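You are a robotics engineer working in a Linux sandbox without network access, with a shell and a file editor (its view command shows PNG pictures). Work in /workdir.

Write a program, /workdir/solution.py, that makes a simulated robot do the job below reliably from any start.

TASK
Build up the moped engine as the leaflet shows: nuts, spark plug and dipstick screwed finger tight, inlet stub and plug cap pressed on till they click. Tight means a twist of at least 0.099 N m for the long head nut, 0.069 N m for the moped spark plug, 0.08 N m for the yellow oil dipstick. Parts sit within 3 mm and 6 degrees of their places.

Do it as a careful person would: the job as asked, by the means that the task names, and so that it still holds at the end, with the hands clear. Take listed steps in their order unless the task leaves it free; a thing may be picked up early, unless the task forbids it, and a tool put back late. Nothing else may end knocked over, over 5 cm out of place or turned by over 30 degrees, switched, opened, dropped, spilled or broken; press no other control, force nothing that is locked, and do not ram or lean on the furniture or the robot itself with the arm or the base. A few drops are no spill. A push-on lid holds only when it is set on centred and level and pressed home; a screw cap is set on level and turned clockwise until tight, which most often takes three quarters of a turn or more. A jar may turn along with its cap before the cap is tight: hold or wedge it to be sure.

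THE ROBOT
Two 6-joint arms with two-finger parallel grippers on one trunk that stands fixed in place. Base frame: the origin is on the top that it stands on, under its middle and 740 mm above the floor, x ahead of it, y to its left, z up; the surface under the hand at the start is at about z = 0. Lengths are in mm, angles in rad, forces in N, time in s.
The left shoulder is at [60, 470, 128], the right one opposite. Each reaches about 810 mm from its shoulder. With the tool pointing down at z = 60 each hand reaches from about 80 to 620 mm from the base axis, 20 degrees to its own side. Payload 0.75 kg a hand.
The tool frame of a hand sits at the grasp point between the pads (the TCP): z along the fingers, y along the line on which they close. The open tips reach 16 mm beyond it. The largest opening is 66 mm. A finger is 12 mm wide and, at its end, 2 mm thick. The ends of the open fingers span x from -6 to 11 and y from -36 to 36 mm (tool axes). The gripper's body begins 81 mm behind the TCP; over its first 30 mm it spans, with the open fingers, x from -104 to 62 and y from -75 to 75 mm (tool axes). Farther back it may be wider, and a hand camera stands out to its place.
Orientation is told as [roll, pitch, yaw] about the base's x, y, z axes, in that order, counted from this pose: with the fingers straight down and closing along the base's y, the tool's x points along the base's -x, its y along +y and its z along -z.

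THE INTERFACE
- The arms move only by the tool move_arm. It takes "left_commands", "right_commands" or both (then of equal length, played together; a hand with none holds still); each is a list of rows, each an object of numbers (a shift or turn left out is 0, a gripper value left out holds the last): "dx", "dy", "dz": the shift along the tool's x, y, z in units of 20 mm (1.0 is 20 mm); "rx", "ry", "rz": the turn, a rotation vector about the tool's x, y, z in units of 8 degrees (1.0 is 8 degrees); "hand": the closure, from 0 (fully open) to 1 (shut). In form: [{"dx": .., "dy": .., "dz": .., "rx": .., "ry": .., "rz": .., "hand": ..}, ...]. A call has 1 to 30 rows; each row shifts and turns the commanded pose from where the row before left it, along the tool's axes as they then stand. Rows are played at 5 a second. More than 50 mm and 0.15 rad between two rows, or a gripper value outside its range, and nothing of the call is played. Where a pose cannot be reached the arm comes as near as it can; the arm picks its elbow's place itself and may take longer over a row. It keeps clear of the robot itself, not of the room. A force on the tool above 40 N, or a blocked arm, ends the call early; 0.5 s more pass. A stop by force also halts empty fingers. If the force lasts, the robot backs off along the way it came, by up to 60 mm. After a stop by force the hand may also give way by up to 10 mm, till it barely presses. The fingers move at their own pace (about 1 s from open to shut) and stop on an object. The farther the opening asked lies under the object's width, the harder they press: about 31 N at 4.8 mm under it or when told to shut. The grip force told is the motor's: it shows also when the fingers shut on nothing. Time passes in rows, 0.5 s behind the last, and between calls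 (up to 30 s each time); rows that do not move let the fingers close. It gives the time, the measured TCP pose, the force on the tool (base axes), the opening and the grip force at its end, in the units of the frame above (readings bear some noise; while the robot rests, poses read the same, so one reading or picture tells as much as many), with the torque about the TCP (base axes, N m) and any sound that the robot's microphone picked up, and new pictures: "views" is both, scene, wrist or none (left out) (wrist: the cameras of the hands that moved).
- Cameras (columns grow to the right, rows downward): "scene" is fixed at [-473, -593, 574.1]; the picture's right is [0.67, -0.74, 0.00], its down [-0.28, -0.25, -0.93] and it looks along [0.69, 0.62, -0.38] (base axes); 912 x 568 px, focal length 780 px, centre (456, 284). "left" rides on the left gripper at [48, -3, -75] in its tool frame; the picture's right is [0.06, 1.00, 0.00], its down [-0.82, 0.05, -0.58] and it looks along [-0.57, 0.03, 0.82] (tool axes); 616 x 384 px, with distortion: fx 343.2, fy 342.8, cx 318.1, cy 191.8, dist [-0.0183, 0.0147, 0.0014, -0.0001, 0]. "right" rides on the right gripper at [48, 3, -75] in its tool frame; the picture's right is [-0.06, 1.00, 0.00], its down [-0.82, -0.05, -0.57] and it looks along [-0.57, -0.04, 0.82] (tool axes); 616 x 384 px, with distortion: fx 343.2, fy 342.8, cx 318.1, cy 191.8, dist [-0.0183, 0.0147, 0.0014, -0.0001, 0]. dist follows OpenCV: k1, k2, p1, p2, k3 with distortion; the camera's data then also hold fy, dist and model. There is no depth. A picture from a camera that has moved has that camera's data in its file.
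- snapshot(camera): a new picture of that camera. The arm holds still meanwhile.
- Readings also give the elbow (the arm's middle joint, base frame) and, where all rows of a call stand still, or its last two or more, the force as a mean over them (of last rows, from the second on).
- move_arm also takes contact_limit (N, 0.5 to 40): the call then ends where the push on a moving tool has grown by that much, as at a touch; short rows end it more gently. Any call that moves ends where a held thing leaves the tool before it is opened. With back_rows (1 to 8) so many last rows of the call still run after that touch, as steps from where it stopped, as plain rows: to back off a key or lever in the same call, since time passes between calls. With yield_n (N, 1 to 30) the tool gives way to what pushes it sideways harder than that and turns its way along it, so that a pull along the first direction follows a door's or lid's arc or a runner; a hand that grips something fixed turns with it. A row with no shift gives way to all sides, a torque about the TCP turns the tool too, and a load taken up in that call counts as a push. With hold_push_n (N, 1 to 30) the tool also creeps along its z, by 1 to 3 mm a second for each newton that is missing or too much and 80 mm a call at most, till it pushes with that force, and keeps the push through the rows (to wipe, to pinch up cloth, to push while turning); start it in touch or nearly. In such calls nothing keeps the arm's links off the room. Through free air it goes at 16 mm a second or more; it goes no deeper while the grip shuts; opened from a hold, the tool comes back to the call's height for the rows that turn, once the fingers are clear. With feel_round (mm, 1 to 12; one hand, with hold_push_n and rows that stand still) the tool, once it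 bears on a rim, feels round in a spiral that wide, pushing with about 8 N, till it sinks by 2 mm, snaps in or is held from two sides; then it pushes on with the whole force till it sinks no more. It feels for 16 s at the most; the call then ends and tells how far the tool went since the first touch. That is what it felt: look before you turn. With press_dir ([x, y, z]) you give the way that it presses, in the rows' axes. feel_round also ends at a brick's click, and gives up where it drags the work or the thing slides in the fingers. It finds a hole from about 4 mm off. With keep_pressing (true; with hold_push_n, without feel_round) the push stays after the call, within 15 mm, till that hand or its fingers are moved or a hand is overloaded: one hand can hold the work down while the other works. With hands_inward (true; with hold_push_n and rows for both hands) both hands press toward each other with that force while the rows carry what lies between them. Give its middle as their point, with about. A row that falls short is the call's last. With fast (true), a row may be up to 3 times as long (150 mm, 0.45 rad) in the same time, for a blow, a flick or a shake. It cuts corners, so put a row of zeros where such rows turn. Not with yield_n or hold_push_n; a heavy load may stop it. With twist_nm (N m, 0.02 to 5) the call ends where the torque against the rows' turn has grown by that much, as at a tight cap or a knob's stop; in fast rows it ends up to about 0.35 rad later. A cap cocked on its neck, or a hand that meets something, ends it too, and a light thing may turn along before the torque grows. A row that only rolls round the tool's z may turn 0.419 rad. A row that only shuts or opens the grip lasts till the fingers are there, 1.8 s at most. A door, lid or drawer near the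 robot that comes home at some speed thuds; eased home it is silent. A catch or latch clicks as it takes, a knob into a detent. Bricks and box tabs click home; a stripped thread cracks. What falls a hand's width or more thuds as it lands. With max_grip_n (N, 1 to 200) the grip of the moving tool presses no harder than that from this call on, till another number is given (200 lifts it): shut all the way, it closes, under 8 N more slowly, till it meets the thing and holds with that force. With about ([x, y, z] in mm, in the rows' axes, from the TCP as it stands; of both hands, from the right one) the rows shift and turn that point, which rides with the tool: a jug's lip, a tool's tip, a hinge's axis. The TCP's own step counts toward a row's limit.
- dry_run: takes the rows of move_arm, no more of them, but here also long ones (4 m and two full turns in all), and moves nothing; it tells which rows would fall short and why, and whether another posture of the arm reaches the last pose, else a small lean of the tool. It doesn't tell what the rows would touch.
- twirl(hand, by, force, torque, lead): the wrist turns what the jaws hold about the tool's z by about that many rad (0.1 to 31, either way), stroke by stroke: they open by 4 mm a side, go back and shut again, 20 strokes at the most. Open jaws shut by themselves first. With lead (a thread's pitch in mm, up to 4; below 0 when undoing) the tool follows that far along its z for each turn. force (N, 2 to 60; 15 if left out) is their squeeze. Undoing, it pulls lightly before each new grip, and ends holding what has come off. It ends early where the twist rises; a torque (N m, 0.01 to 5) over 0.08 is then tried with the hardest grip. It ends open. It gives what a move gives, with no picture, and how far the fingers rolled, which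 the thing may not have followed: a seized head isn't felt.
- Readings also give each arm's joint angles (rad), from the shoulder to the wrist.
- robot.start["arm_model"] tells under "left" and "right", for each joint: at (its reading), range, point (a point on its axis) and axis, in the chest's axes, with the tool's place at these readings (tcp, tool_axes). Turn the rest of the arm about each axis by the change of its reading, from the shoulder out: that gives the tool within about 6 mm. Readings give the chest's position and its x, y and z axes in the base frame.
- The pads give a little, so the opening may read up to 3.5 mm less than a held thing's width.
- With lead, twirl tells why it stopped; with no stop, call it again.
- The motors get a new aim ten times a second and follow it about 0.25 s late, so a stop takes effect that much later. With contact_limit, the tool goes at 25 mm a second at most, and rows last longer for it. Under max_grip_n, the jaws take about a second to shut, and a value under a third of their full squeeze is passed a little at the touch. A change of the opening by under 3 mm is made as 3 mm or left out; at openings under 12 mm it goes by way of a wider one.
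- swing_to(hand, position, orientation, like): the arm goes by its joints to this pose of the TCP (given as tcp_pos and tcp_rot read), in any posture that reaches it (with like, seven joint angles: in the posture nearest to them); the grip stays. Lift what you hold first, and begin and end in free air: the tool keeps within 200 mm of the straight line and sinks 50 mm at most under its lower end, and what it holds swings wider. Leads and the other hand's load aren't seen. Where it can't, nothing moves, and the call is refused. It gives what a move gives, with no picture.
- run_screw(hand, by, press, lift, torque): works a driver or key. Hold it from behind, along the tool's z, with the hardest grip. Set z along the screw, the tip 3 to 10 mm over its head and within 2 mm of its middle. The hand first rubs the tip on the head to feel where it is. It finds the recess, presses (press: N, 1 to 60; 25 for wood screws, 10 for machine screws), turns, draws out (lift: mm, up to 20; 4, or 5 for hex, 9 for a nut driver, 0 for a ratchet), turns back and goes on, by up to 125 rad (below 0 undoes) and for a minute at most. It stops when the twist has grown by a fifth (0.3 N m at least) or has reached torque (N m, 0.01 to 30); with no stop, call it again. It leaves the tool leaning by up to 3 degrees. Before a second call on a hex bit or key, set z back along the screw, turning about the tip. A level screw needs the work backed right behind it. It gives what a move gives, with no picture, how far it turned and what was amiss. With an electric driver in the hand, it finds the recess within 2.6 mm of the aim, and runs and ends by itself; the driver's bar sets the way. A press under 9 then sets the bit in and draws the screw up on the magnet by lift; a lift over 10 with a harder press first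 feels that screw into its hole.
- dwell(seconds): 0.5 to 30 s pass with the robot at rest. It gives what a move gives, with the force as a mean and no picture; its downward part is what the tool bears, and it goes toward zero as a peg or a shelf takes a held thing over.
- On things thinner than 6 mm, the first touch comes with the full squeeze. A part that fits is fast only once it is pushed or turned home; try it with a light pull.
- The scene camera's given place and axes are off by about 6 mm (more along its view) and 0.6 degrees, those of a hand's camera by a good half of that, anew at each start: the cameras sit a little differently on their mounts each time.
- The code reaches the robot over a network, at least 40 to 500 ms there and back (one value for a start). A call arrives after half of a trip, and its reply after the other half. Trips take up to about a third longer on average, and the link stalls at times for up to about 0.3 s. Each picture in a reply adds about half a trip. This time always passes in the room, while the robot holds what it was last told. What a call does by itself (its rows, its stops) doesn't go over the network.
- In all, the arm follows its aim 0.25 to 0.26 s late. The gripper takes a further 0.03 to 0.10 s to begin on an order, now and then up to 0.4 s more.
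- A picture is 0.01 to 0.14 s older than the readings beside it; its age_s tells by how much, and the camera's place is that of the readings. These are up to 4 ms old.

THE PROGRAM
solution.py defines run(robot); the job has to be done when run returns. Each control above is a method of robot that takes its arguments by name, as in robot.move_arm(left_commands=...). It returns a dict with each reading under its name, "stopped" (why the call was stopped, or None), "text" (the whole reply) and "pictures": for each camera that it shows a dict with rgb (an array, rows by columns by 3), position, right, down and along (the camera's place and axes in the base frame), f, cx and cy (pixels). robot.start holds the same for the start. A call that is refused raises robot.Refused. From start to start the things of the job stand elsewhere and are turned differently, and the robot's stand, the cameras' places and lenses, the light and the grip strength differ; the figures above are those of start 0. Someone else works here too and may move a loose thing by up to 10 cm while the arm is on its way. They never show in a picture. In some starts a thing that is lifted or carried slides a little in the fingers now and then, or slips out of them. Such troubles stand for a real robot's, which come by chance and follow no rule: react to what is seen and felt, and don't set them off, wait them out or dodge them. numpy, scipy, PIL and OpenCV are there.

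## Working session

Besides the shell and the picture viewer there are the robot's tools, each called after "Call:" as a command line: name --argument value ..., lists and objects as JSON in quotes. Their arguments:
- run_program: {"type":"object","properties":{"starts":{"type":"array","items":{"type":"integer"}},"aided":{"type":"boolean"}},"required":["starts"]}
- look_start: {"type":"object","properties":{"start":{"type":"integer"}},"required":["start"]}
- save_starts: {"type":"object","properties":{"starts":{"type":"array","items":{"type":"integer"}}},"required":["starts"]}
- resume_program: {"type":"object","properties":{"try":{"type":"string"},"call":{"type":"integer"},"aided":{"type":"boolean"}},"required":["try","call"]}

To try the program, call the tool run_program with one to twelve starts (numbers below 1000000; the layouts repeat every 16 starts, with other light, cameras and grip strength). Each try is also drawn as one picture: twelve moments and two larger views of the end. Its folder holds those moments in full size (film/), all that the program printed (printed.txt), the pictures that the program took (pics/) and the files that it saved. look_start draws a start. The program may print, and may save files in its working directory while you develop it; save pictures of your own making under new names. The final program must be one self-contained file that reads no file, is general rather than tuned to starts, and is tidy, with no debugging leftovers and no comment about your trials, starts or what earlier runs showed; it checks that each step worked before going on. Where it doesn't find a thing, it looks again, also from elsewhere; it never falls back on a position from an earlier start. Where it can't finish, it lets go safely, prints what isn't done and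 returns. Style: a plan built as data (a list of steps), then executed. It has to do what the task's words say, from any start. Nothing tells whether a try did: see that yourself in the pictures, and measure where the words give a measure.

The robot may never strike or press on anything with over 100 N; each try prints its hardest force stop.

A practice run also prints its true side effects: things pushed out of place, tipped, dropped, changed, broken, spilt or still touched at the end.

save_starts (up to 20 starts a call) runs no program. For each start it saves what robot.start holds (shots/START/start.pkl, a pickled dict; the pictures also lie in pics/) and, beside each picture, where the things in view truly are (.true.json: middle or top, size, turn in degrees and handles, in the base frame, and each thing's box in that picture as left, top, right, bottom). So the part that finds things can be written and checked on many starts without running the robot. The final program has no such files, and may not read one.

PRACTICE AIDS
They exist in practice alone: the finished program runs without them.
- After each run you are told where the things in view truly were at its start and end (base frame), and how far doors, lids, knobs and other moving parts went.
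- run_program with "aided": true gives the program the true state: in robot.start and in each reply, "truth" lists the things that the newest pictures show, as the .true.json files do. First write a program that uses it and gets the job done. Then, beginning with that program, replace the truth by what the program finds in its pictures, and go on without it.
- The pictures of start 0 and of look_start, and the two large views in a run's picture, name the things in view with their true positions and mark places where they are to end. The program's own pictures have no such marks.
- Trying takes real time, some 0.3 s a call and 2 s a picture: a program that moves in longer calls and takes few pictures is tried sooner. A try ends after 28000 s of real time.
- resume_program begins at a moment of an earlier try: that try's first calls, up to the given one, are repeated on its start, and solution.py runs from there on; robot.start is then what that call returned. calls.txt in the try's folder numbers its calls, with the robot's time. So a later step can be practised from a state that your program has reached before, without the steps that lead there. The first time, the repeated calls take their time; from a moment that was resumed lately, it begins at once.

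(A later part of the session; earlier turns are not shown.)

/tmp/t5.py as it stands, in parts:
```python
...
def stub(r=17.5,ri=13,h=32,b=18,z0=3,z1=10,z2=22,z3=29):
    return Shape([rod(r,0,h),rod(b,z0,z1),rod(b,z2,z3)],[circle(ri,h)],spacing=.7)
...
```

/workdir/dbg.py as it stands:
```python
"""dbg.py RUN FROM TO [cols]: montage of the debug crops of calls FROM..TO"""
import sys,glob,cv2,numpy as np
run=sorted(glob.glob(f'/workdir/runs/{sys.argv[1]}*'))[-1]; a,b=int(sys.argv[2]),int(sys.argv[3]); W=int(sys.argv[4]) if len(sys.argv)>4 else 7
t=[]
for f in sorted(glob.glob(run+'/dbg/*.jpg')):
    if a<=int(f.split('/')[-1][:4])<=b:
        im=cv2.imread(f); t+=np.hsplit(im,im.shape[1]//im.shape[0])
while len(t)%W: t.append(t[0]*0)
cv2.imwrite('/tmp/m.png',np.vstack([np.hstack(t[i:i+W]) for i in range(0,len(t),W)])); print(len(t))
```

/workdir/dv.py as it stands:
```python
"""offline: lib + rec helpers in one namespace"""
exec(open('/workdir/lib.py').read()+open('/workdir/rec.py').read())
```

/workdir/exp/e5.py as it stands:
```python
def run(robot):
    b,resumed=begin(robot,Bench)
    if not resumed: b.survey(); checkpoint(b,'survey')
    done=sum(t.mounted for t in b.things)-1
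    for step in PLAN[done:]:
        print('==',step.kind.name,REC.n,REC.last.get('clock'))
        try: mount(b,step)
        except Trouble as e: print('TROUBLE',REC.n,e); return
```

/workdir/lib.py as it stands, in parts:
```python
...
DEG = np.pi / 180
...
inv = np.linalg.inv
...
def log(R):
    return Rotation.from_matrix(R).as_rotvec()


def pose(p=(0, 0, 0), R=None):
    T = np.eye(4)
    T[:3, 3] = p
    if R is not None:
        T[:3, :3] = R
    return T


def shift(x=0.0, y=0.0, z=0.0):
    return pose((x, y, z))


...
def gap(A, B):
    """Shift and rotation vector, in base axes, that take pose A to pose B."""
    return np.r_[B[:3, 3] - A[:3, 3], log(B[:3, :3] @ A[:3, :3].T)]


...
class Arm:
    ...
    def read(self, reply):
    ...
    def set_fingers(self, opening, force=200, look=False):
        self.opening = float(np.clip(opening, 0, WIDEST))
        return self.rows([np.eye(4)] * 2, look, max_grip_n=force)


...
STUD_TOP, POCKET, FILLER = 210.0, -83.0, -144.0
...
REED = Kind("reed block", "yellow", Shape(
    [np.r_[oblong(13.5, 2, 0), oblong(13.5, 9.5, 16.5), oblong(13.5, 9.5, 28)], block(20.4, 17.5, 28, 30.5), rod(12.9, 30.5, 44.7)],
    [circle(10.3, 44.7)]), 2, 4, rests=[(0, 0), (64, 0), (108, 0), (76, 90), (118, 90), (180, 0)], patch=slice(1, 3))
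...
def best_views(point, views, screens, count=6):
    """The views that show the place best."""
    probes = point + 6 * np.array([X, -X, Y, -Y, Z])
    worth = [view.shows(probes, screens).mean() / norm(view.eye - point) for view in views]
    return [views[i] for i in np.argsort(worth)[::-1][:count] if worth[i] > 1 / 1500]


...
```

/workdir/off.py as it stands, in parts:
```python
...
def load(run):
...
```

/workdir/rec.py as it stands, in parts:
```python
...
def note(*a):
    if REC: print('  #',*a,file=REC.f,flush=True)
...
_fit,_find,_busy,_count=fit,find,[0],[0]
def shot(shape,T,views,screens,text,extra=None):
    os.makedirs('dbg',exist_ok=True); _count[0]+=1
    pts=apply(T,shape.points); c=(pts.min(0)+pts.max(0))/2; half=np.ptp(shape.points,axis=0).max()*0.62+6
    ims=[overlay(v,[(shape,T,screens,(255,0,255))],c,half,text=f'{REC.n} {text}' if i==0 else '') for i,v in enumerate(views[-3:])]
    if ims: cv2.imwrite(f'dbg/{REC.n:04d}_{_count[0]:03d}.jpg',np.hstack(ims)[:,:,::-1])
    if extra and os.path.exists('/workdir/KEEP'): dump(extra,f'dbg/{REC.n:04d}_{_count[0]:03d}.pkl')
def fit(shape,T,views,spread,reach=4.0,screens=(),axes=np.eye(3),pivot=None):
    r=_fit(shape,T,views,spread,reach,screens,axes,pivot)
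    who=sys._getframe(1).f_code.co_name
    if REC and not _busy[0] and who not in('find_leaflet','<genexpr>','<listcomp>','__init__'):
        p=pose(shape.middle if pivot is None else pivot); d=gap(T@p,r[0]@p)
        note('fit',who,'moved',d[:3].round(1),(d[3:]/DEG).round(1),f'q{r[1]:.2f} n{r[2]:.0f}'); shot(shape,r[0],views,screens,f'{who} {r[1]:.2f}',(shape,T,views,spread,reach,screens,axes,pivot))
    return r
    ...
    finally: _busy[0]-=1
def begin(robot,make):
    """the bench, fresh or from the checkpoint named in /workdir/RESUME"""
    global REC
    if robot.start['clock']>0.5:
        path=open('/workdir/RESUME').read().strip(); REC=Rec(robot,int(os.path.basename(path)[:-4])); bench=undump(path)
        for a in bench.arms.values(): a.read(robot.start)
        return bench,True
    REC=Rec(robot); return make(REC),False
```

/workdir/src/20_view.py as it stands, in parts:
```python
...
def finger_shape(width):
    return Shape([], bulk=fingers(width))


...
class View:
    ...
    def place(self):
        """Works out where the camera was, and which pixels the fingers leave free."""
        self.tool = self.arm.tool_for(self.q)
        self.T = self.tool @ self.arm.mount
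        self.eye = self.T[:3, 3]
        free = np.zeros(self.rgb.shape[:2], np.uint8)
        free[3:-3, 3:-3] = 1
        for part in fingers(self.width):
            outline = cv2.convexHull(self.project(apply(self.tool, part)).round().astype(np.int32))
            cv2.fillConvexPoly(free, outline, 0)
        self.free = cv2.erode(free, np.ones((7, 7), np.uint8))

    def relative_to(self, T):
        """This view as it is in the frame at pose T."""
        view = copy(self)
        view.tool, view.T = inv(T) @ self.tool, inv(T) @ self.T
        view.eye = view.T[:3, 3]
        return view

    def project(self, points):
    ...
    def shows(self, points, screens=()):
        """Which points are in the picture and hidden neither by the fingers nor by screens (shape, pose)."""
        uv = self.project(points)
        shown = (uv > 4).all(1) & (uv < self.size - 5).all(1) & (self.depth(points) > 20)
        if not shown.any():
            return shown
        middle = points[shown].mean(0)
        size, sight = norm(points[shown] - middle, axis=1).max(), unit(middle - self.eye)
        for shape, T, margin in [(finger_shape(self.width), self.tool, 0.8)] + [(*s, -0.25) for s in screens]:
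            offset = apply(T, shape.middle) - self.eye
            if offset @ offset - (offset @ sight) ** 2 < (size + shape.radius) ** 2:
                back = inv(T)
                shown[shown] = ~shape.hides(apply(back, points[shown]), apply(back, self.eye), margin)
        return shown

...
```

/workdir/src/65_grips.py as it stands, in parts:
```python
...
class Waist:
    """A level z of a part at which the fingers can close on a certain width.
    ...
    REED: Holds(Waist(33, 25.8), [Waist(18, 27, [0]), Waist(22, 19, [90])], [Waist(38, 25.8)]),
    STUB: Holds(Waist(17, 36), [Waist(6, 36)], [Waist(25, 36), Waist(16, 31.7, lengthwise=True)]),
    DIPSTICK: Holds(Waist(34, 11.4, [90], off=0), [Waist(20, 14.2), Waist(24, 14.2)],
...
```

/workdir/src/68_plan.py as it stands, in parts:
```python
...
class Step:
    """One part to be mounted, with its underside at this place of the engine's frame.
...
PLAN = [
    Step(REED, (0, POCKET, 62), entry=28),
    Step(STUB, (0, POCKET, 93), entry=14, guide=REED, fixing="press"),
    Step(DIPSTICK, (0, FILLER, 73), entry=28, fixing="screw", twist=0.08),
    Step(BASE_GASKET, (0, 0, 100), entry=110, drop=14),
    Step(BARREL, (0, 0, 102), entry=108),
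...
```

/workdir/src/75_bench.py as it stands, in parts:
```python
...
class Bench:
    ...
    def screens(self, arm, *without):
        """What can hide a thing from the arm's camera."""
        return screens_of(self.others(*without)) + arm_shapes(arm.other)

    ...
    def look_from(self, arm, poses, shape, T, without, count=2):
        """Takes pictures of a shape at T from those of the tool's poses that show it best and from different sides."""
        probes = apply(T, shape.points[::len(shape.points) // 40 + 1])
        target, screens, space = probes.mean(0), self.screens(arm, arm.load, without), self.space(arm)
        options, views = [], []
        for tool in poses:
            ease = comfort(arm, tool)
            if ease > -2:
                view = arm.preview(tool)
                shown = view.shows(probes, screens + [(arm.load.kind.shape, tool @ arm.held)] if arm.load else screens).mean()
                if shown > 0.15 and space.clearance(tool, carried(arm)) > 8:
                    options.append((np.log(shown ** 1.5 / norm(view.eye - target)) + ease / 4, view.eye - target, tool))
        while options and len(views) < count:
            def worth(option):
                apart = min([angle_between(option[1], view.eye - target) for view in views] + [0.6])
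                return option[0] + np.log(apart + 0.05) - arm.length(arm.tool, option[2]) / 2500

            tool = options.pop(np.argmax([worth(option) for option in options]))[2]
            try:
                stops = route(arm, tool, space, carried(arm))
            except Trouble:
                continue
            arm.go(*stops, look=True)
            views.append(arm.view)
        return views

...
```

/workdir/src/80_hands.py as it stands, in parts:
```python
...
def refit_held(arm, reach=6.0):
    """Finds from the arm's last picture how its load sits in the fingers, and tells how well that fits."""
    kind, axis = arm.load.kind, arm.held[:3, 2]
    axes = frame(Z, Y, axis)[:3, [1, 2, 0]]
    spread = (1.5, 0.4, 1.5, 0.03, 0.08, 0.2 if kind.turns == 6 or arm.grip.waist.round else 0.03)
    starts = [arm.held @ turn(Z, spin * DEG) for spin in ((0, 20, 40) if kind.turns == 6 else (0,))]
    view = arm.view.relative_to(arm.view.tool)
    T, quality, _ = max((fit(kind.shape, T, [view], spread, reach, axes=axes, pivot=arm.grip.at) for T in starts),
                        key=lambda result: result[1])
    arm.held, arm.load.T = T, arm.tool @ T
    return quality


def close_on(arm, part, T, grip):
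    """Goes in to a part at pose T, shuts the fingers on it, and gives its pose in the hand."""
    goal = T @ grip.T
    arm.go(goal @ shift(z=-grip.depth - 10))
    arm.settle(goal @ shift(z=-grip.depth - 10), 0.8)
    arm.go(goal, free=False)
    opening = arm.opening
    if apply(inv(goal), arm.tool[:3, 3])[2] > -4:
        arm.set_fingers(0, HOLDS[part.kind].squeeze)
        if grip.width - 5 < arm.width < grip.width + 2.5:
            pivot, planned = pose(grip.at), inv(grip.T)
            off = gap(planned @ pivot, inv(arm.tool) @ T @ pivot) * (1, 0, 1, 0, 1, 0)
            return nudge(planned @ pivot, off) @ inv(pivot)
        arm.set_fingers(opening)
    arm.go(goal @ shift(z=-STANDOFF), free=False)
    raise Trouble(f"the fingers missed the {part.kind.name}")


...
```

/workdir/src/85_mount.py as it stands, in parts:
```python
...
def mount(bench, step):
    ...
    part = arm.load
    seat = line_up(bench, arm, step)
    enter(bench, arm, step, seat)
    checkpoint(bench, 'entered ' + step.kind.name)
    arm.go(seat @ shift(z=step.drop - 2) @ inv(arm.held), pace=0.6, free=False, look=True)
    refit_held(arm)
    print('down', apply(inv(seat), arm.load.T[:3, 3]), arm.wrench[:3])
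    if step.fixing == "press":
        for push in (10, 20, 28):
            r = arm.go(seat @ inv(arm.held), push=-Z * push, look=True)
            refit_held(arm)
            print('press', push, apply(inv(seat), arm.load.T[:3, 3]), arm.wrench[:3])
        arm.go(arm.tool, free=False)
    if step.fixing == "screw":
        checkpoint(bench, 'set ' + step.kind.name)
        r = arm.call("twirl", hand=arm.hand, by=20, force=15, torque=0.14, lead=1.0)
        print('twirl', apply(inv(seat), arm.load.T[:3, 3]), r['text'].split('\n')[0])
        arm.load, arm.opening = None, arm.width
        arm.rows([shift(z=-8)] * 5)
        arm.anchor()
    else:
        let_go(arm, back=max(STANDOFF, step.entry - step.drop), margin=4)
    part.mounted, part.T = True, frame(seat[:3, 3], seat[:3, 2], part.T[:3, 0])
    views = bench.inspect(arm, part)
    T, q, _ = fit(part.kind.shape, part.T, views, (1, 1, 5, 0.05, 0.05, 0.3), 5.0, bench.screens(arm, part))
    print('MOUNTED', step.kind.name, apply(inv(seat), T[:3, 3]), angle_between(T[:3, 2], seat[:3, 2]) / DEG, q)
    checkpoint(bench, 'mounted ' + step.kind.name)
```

View /tmp/m.png

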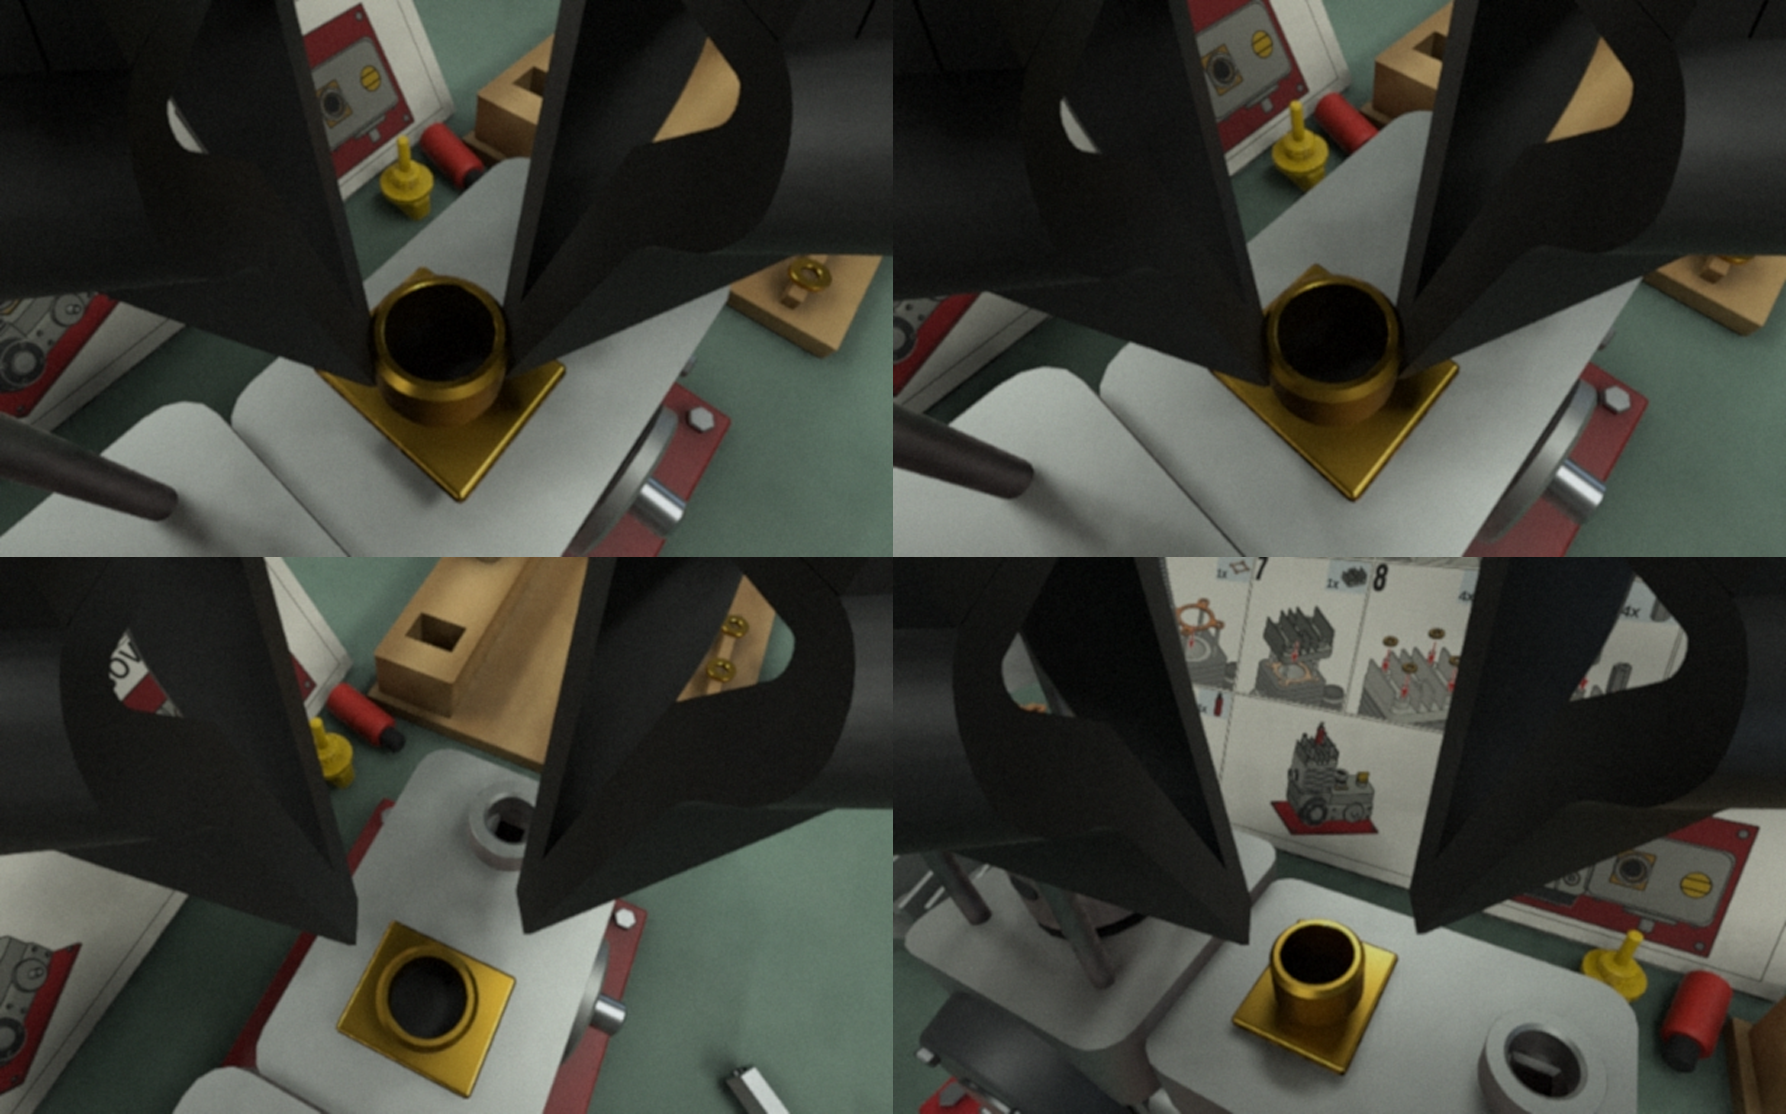

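View /workdir/runs/015_start1/film.png

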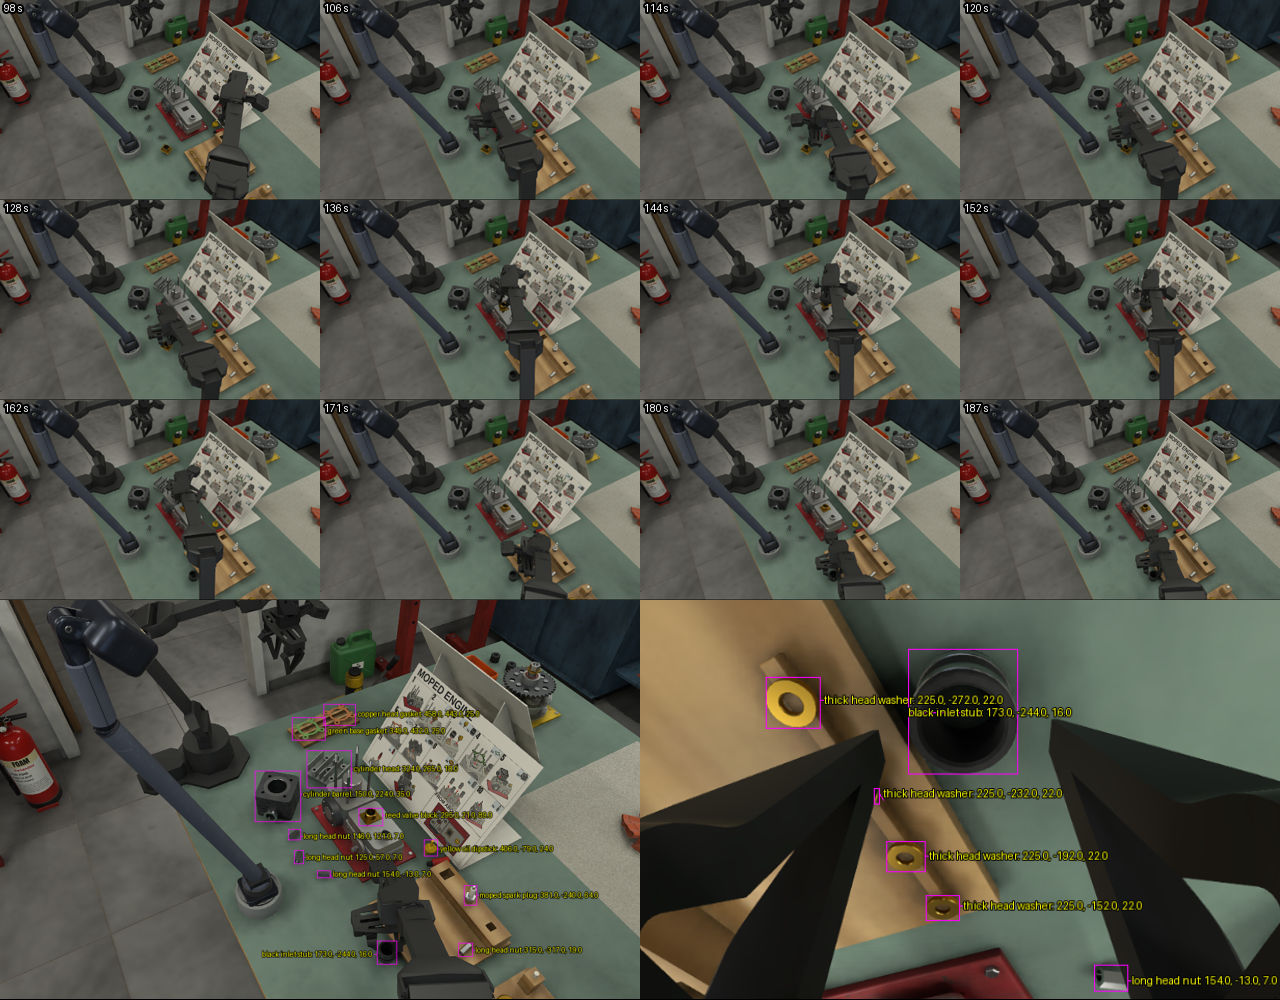

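```bash
cd /workdir && python3 - <<'E'
p='src/20_view.py'; s=open(p).read()
s=s.replace('''        self.eye = self.T[:3, 3]
        free =''','''        self.eye = self.T[:3, 3]
        self.load = [(self.arm.load.kind.shape, self.tool @ self.arm.held, 1.5)] if self.arm.load else []
        free =''')
s=s.replace('''    def relative_to(self, T):
        """This view as it is in the frame at pose T."""
        view = copy(self)
        view.tool, view.T = inv(T) @ self.tool, inv(T) @ self.T
        view.eye = view.T[:3, 3]
        return view
''','''    def in_hand(self):
        """This view in the tool's frame, for looking at the load."""
        view = copy(self)
        view.tool, view.T, view.eye, view.load = np.eye(4), self.arm.mount, self.arm.mount[:3, 3], []
        return view
''')
s=s.replace('''[(finger_shape(self.width), self.tool, 0.8)] + [(*s, -0.25) for s in screens]:''','''[(finger_shape(self.width), self.tool, 0.8), *self.load, *((*s, -0.25) for s in screens)]:''')
s=s.replace("hidden neither by the fingers nor by screens (shape, pose)","hidden neither by the fingers or their load nor by screens (shape, pose)")
open(p,'w').write(s)
p='src/80_hands.py'; s=open(p).read()
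s=s.replace("    view = arm.view.relative_to(arm.view.tool)\n","    view = arm.view.in_hand()\n")
s=s.replace("if grip.width - 5 < arm.width","if grip.width - 7 < arm.width")
open(p,'w').write(s)
p='src/75_bench.py'; s=open(p).read()
s=s.replace("view.shows(probes, screens + [(arm.load.kind.shape, tool @ arm.held)] if arm.load else screens).mean()","view.shows(probes, screens).mean()")
open(p,'w').write(s)
p='src/65_grips.py'; s=open(p).read()
s=s.replace("Waist(16, 31.7, lengthwise=True)])","Waist(16, 31.7, lengthwise=True)], squeeze=8)")
open(p,'w').write(s)
p='src/68_plan.py'; s=open(p).read()
s=s.replace("Step(REED, (0, POCKET, 62), entry=28)","Step(REED, (0, POCKET, 66), entry=24)").replace("(0, POCKET, 93)","(0, POCKET, 97)")
open(p,'w').write(s)
p='rec.py'; s=open(p).read()
s=s.replace('''def begin(''','''if 'refit_held' in globals():
    _refit_held=refit_held
    def refit_held(arm,*a,**k):
        before=arm.held; _busy[0]+=1
        try: q=_refit_held(arm,*a,**k)
        finally: _busy[0]-=1
        p=pose(arm.grip.at); d=gap(before@p,arm.held@p); e=gap(inv(arm.grip.T)@p,arm.held@p); v=arm.view.in_hand()
        note('held moved',d[:3].round(1),(d[3:]/DEG).round(1),'off plan',e[:3].round(1),(e[3:]/DEG).round(1),f'q{q:.2f}'); shot(arm.load.kind.shape,arm.held,[v],(),f'held {q:.2f}',(arm.load.kind.shape,before,[v]))
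        return q
def begin(''')
open(p,'w').write(s)
p='src/85_mount.py'; s=open(p).read()
s=s.replace('''    T, q, _ = fit(part.kind.shape, part.T, views, (1, 1, 5, 0.05, 0.05, 0.3), 5.0, bench.screens(arm, part))
''','''    T, q, _ = max((fit(part.kind.shape, shift(z=z) @ part.T, views, (1, 1, 3, 0.05, 0.05, 0.3), 4.0, bench.screens(arm, part)) for z in (-3, 0, 3, 6, 10)), key=lambda r: r[1])
    shot(part.kind.shape, T, views, bench.screens(arm, part), f'seated {q:.2f}')
''')
s=s.replace('''        for push in (10, 20, 28):
''','''        for push in (6, 12, 20, 28):
            if push == 12: arm.set_fingers(0, 200)
''')
open(p,'w').write(s)
p='exp/e5.py'; s=open(p).read()
s=s.replace("    done=sum","    for t in b.things:\n        if t.mounted and t.kind is REED: t.T=b.engine.T@PLAN[0].seat\n    done=sum")
open(p,'w').write(s)
E
python3 build.py exp/e5.py; echo /workdir/runs/015_start1/ck/53.pkl > RESUME; sed -n 1,3p runs/015_start1/calls.txt;  tail -2 runs/015_start1/calls.txt
```

```text
1 1.5 s swing_to
2 2.8 s swing_to
3 5.0 s move_arm
61 184.8 s move_arm
62 186.7 s move_arm
```

Call:
resume_program --try "015_start1" --call 53

```text
start 1: the program ran to its end; ended at 697 s after 184 calls; force stops 0; side effects: none; picture: runs/016_start1/film.png
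truly, at the start (base frame, mm): green base gasket middle [349.0, 432.0, 25.0], turned -84.0 degrees; cylinder barrel middle [150.0, 224.0, 35.0], turned 47.0 degrees; copper head gasket middle [458.0, 443.0, 25.0], turned -84.0 degrees; cylinder head middle [324.0, 265.0, 18.0], turned -65.0 degrees; thick head washer middle [225.0, -152.0, 22.0], turned -90.0 degrees; thick head washer middle [225.0, -192.0, 22.0], turned -90.0 degrees; thick head washer middle [225.0, -232.0, 22.0], turned -90.0 degrees; thick head washer middle [225.0, -272.0, 22.0], turned -90.0 degrees; reed valve block middle [134.0, -90.0, 23.0], turned 28.0 degrees; long head nut middle [146.0, 121.0, 7.0], turned 104.0 degrees; long head nut middle [125.0, 57.0, 7.0], turned 137.0 degrees; long head nut middle [315.0, -317.0, 19.0], turned 85.0 degrees; long head nut middle [154.0, -13.0, 7.0], turned -129.0 degrees; black inlet stub middle [172.0, -244.0, 16.0], turned -81.0 degrees; yellow oil dipstick middle [406.0, -79.0, 24.0], turned -9.0 degrees; moped spark plug middle [381.0, -240.0, 64.0], turned -90.0 degrees
truly, at the end (base frame, mm): cylinder barrel middle [295.0, 95.0, 137.0], turned 89.0 degrees; cylinder head middle [295.0, 104.0, 191.0], turned -90.0 degrees; thick head washer middle [116.0, -100.0, 2.0], turned -88.0 degrees; thick head washer middle [225.0, -192.0, 22.0], turned -90.0 degrees; thick head washer middle [225.0, -232.0, 22.0], turned -90.0 degrees; thick head washer middle [225.0, -272.0, 22.0], turned -90.0 degrees; reed valve block middle [295.0, 21.0, 89.0], turned -90.0 degrees; long head nut middle [315.0, -317.0, 19.0], turned 86.0 degrees; long head nut middle [154.0, -13.0, 7.0], turned -129.0 degrees; black inlet stub middle [295.0, 21.0,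 112.0], turned 128.0 degrees; yellow oil dipstick middle [295.0, -41.0, 104.0], turned 46.0 degrees; moped spark plug middle [381.0, -240.0, 64.0], turned -90.0 degrees; red plug cap middle [401.0, -115.0, 10.0], turned -107.0 degrees; jet needle middle [375.0, -433.0, 44.0], turned -90.0 degrees; brass float middle [302.0, -445.0, 38.0], turned -90.0 degrees; engine parts board middle [305.0, -240.0, 21.0], turned -90.0 degrees
== inlet stub 53 162.2
enter 0 0 [-2.81 -2.97  0.65] [0.8 0.9 2. ]
enter 0.9 0 [-2.94  0.72 -0.03] [3.2 5.6 5.5]
enter 0.9 60 [ 1.17 -0.73 -4.18] [ 0.6 -0.4  0.3]
down [ 0.1  -1.53  1.33] [-1.3 -0.5  1.1]
press 6 [ 0.62 -0.3   0.92] [-1.  -0.5  5.6]
press 12 [ 0.14 -1.64  1.39] [0.5 2.6 7.7]
press 20 [ 0.89 -1.09  0.11] [ 1.2  0.4 20. ]
press 28 [ 0.98 -1.33 -0.03] [ 1.7  4.9 21.5]
MOUNTED inlet stub [ 1.42  0.07 -1.68] 0.9753283115224971 0.5301294977511303
== dipstick 91 255.4
enter 0 0 [-0.17 -0.51 -7.14] [1.4 3.3 1.1]
down [-1.12 -0.87 10.96] [-1.9 -3.5  6.2]
twirl [ 1.57 -0.55  8.95] clock: 386.0
MOUNTED dipstick [-1.35 -0.71  4.38] 2.3031093992898275 0.5385856468298977
== green base gasket 128 396.3
enter 0 0 [ 0.87  0.61 -3.9 ] [0.1 0.4 0.9]
down [ 0.08  0.63 16.94] [0.6 0.4 0.4]
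MOUNTED green base gasket [-0.23  0.42 -1.19] 0.2034583921201202 0.7038880753883473
== barrel 150 458.2
enter 0 0 [ 1.   -1.39 -6.71] [ 2.9 -2.8 -1. ]
down [ 0.19 -0.8   0.08] [ 0.9 -0.7 -3.1]
MOUNTED barrel [-0.18 -0.27 -0.48] 0.3058131912877952 0.6474940866347257
== copper head gasket 171 514.5
enter 0 0 [ 0.36  0.14 -6.22] [ 1.5 -2.8  0.9]
down [-0.51 -0.32  2.77] [ 0.9 -0.2 -1.9]
MOUNTED copper head gasket [-1.17 -0.47 -0.71] 0.4241166828929727 0.720260465833385
== cylinder head 192 573.5
enter 0 0 [ 0.86 -0.42 -8.83] [-0.5 -1.  -2.4]
down [ 0.34 -0.53 -0.69] [-1.2  1.  -0.3]
MOUNTED cylinder head [-0.01 -0.25 -0.75] 0.5412226065425636 0.6454696360663846
== washer 216 640.2
TROUBLE 237 no hand can get at the washer
```

```bash
cd /workdir
sed -e 's/move_arm //; s/{.views.: .none.}//; s/{.views.: .wrist.}/V/; s/.views.: .none., //' runs/016_start1/log.txt | awk '/^(6[0-9]|7[0-9]|8[0-9]|9[0-1]|10[4-9]|11[0-9]|12[0-8]) /{p=1} /^(5[0-9]|9[2-9]|10[0-3]|129|1[3-9][0-9]|2[0-9][0-9]) /{p=0} p' | cut -c1-400; python3 dbg.py 016 54 128 8
```

```text
60 183.7 right 2 {'max_grip_n': 8} [183.1, -243.2, 33.9] [0.8, 2.0, 0.2] [-0.01, 0.03, 0.04] 31.9 4.4 
61 185.6 right 6 V [183.5, -244.9, 64.7] [-1.1, -2.9, -0.9] [0.03, -0.04, -0.02] 29.4 4.8 
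  # held moved [-0.7  0.2  0.8] [-1.5 -2.6 -1.6] off plan [0.5 0.2 0.9] [-1.5 -2.6 -1.6] q0.27
  # checkpoint 61 brought inlet stub
62 192.7 right 30  [299.4, 7.4, 192.3] [-2.3, -6.4, -2.5] [0.03, -0.01, -0.02] 29.4 5.9 
63 195.1 right 6 V [302.6, 13.9, 160.7] [-3.1, -6.2, -1.6] [0.03, -0.01, -0.01] 35.3 9.7 
  # fit line_up moved [ 1.3  0.2 -0.3] [-0.   0.  -0.2] q0.61 n369
64 202.1 right 30  [278.5, -338.8, 269.9] [2.4, 1.5, 1.7] [0.0, -0.08, 0.06] 35.3 10.4 
65 208.2 right 27 V [302.3, 13.9, 150.4] [0.7, 0.3, 0.0] [0.01, 0.04, 0.02] 35.3 9.9 
  # held moved [ 0.7 -0.7 -1.1] [-1.5 -2.7 -0.6] off plan [ 1.2 -0.5 -0.1] [-3.  -5.3 -2.2] q0.40
66 210.1 right 5  [305.2, 14.1, 136.9] [2.8, 6.2, 1.6] [-0.04, 0.0, 0.0] 35.3 10.1 
67 211.8 right 5  [304.8, 13.7, 148.3] [3.0, 5.0, 0.7] [-0.04, 0.04, -0.02] 35.3 9.9 
68 213.3 right 4  [304.8, 12.7, 147.9] [-0.4, -2.0, -0.5] [-0.02, 0.01, 0.03] 35.3 9.2 
69 214.8 right 4  [304.8, 12.6, 149.7] [-2.9, -4.9, -1.6] [0.05, -0.02, -0.02] 35.3 9.7 
70 216.7 right 6 V [306.7, 16.3, 143.2] [0.8, 0.9, 2.0] [0.07, 0.01, -0.01] 35.3 9.4 
  # held moved [ 0.7 -0.5 -1. ] [ 2.   1.5 -1.9] off plan [ 1.8 -1.  -1.2] [-1.1 -3.8 -4.2] q0.42
71 218.5 right 5  [304.3, 16.2, 150.7] [0.2, 0.4, 0.7] [0.01, 0.03, 0.05] 35.3 9.5 
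72 220.0 right 4  [303.6, 13.1, 145.4] [1.3, 3.0, 0.5] [-0.07, -0.01, 0.03] 35.3 10.1 
73 221.5 right 4  [303.7, 13.1, 144.6] [1.1, 3.4, 0.3] [-0.07, 0.03, 0.0] 35.3 10.0 
74 223.0 right 4  [306.8, 10.5, 147.7] [-1.9, -3.7, -1.4] [0.04, -0.01, 0.03] 35.3 10.8 
75 224.9 right 6 V [307.3, 13.7, 143.4] [3.2, 5.6, 5.5] [-0.03, 0.11, 0.02] 35.3 9.6 
  # held moved [ 0.2 -0.1 -0.2] [ 0.2 -0.4 -0.6] off plan [ 2.  -1.  -1.4] [-1.  -4.2 -4.8] q0.41
76 226.8 right 5  [307.0, 12.5, 148.4] [-0.2, 1.7, 0.9] [0.02, 0.01, 0.04] 35.3 9.7 
77 228.3 right 4  [306.1, 12.4, 148.4] [0.2, 1.8, 0.6] [0.07, 0.0, 0.05] 35.3 9.8 
78 229.8 right 4  [305.6, 10.8, 147.2] [-2.3, -3.7, -1.2] [0.06, 0.05, 0.03] 35.3 10.0 
79 231.3 right 4  [306.7, 12.7, 147.8] [3.0, 4.3, 0.9] [0.0, 0.05, 0.02] 35.3 9.8 
80 233.2 right 6 V [303.2, 13.4, 138.6] [0.6, -0.4, 0.3] [0.05, 0.02, 0.05] 35.3 9.9 
  # held moved [ 0.3  0.4 -0.5] [ 1.  -0.7 -0.8] off plan [ 2.3 -0.7 -1.9] [ 0.1 -4.8 -5.6] q0.45
  # checkpoint 80 entered inlet stub
81 235.3 right 6 V [303.3, 13.6, 130.2] [-1.3, -0.5, 1.1] [0.0, -0.01, -0.06] 35.3 9.6 
  # held moved [-0.   0.   0.1] [ 0.1 -0.1 -0.5] off plan [ 2.3 -0.7 -1.8] [ 0.2 -4.9 -6.1] q0.44
82 237.2 right 5 V [303.1, 13.2, 129.8] [-1.0, -0.5, 5.6] [0.02, -0.02, -0.01] 35.3 9.9 
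  # held moved [ 0.   0.  -0.2] [-0.4 -1.5  0.5] off plan [ 2.3 -0.7 -2. ] [-0.1 -6.4 -5.5] q0.44
83 238.4 right 2 {'max_grip_n': 200} [303.1, 13.2, 129.7] [-0.8, 0.2, 7.8] [0.01, 0.0, 0.01] 35.0 27.2 
84 240.3 right 6 V [303.3, 13.6, 129.0] [0.5, 2.6, 7.7] [0.01, -0.03, -0.06] 35.0 27.7 
  # held moved [ 0.1  0.  -0.1] [ 0.1  0.3 -0.7] off plan [ 2.3 -0.6 -2. ] [-0.1 -6.1 -6.3] q0.44
85 242.4 right 6 V [302.7, 13.4, 127.6] [1.2, 0.4, 20.0] [0.18, -0.06, 0.04] 35.0 27.6  heard: snap
  # held moved [ 0.1  0.  -0.6] [-0.4 -0.7 -0. ] off plan [ 2.4 -0.6 -2.6] [-0.4 -6.8 -6.3] q0.42
86 244.3 right 5 V [302.6, 13.2, 125.7] [1.7, 4.9, 21.5] [0.13, -0.08, -0.02] 35.0 27.3 
  # held moved [ 0.2 -0.  -1.4] [ 0.1 -0.8 -2.4] off plan [ 2.6 -0.6 -4. ] [-0.4 -7.6 -8.7] q0.44
87 245.9 right 4  [302.9, 13.5, 125.7] [0.2, 0.7, 0.1] [-0.05, 0.05, -0.04] 35.0 27.8 
88 247.2 right 2 {'max_grip_n': 200} [303.0, 13.7, 125.8] [0.6, 0.0, 0.1] [-0.03, 0.02, -0.05] 44.0 0.2 
89 249.1 right 6  [304.8, 8.8, 158.9] [-1.4, -1.6, -1.0] [0.03, -0.01, -0.03] 44.0 0.2 
90 251.5 right 8 V [308.0, 1.3, 186.9] [-1.2, -1.8, -1.7] [0.01, -0.02, -0.02] 44.0 0.1 
91 255.4 right 15 V [286.4, 17.7, 194.1] [1.6, 4.4, 1.8] [-0.05, 0.05, 0.03] 44.0 0.0 
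  # checkpoint 91 mounted inlet stub
104 295.4 left 15 V [181.5, 58.2, 203.6] [0.3, -0.6, 0.8] [-0.04, -0.05, -0.02] 14.0 28.8 
  # held moved [-0.5 -0.1  0.8] [0.9 2.5 0.7] off plan [-0.1 -0.1  1.4] [ 2.6 -0.6  5.4] q0.57
105 297.1 right 2 {'max_grip_n': 200} [270.2, -415.6, 296.6] [-0.3, 0.1, 0.4] [0.03, -0.02, 0.0] 23.0 0.0 
106 302.7 right 24 V [223.6, 2.9, 234.3] [0.0, 0.4, -0.8] [-0.04, 0.04, 0.04] 23.0 0.1 
  # fit last_look moved [ 1.3 -0.5 -2.1] [ 0.4 -0.3 -1. ] q0.52 n513
107 304.5 right 5  [212.0, 13.7, 228.0] [1.4, 2.4, 0.0] [0.04, 0.01, -0.03] 23.0 0.3 
108 306.2 right 5  [203.4, 21.3, 218.9] [0.2, 1.4, -0.3] [-0.01, -0.08, -0.01] 23.0 0.2 
109 307.6 right 2 {'max_grip_n': 200} [202.9, 21.3, 219.3] [1.2, 2.2, 0.3] [0.02, -0.09, 0.04] 10.9 28.9 
110 308.8 left 2 {'max_grip_n': 200} [182.1, 59.0, 202.0] [0.4, 0.3, -0.2] [-0.02, -0.05, 0.02] 24.1 0.0 
111 310.9 left 7  [144.9, 90.7, 194.4] [0.3, 0.1, 0.7] [0.05, 0.01, -0.03] 24.1 0.2 
112 317.7 left 30  [237.4, 322.8, 267.5] [-0.3, -1.0, -1.0] [0.05, 0.0, 0.01] 24.1 0.0 
113 320.8 left 11  [273.5, 387.6, 291.6] [-0.3, 0.1, 0.4] [0.01, -0.06, -0.04] 24.1 0.1 
114 snapshot {'camera': 'right'}
  # held moved [ 0.  -0.5 -1.2] [ 0.1 -0.1 -0.3] off plan [-0.2 -0.5 -2.4] [ 0.1 -0.3 -0.3] q0.45
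  # checkpoint 114 brought dipstick
115 325.0 right 15 V [302.0, -42.6, 169.9] [1.2, 3.4, 0.6] [-0.03, 0.02, 0.04] 10.9 29.0 
116 330.9 right 25 V [302.3, -42.7, 193.8] [-2.2, -3.0, -0.2] [0.01, 0.01, -0.02] 10.9 29.2 
  # fit line_up moved [ 0.1 -1.5 -0.3] [ 0.3 -0.  -0.3] q0.63 n1336
117 335.3 right 17 V [301.9, -43.4, 160.2] [0.6, 1.4, 0.7] [-0.05, 0.02, 0.01] 10.9 28.9 
  # held moved [ 0.  -0.2 -0.1] [-0.2 -1.   0.4] off plan [-0.2 -0.6 -2.6] [-0.2 -1.3  0.1] q0.49
118 337.1 right 5  [301.4, -44.1, 154.1] [-0.1, -0.4, 0.9] [0.01, 0.0, 0.02] 10.9 29.2 
119 338.6 right 4  [302.5, -42.6, 154.3] [1.1, 1.6, -0.6] [0.02, -0.03, 0.01] 10.9 28.7 
120 340.2 right 4  [302.5, -43.6, 154.2] [1.3, 1.5, 0.5] [0.01, -0.01, 0.02] 10.9 28.2 
121 341.7 right 4  [301.5, -45.5, 156.1] [-0.8, -1.9, 0.2] [-0.03, 0.06, 0.02] 10.9 29.0 
122 343.6 right 6 V [302.9, -42.8, 143.8] [1.4, 3.3, 1.1] [0.02, 0.0, 0.02] 10.9 29.1 
  # held moved [-0.1 -0.   0.2] [-0.2  1.4  0.2] off plan [-0.4 -0.7 -2.4] [-0.4  0.1  0.3] q0.51
  # checkpoint 122 entered dipstick
123 345.9 right 7 V [301.7, -43.4, 134.0] [-1.9, -3.5, 6.2] [0.02, 0.02, 0.01] 10.9 28.9 
  # held moved [-0.  0.  0.] [ 0.  -0.2  0.3] off plan [-0.4 -0.6 -2.4] [-0.4 -0.1  0.5] q0.52
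  # checkpoint 123 set dipstick
124 386.0 twirl right 0 {'hand': 'right', 'by': 20, 'force': 15, 'torque': 0.14, 'lead': 1.0} [301.0, -44.8, 132.0] [0.7, 1.5, 0.2] [-0.02, 0.0, 0.02] 59.4 0.0 it turns too hard, or the strokes slip, at about 0.12 N m fingers rolled: 3.072 strokes: 4 stopped: it turns too hard, or the strokes slip, at about 0.12 N m
125 387.6 right 5  [299.4, -44.5, 166.6] [-1.7, -2.1, -1.1] [0.01, -0.03, -0.02] 59.4 0.1 
126 388.6 swing_to right 0 {'hand': 'right'} [299.2, -44.5, 169.7] [-3.1, -4.5, -1.0] [0.04, -0.03, 0.0] 59.4 0.2 
127 391.0 right 8 V [296.7, -57.4, 175.0] [0.3, 0.3, 1.2] [0.03, -0.01, -0.02] 59.4 0.1 
128 396.3 right 22 V [317.0, -53.3, 171.3] [-0.5, -0.9, -0.9] [0.0, 0.07, 0.01] 59.4 0.1 
  # checkpoint 128 mounted dipstick
32
```

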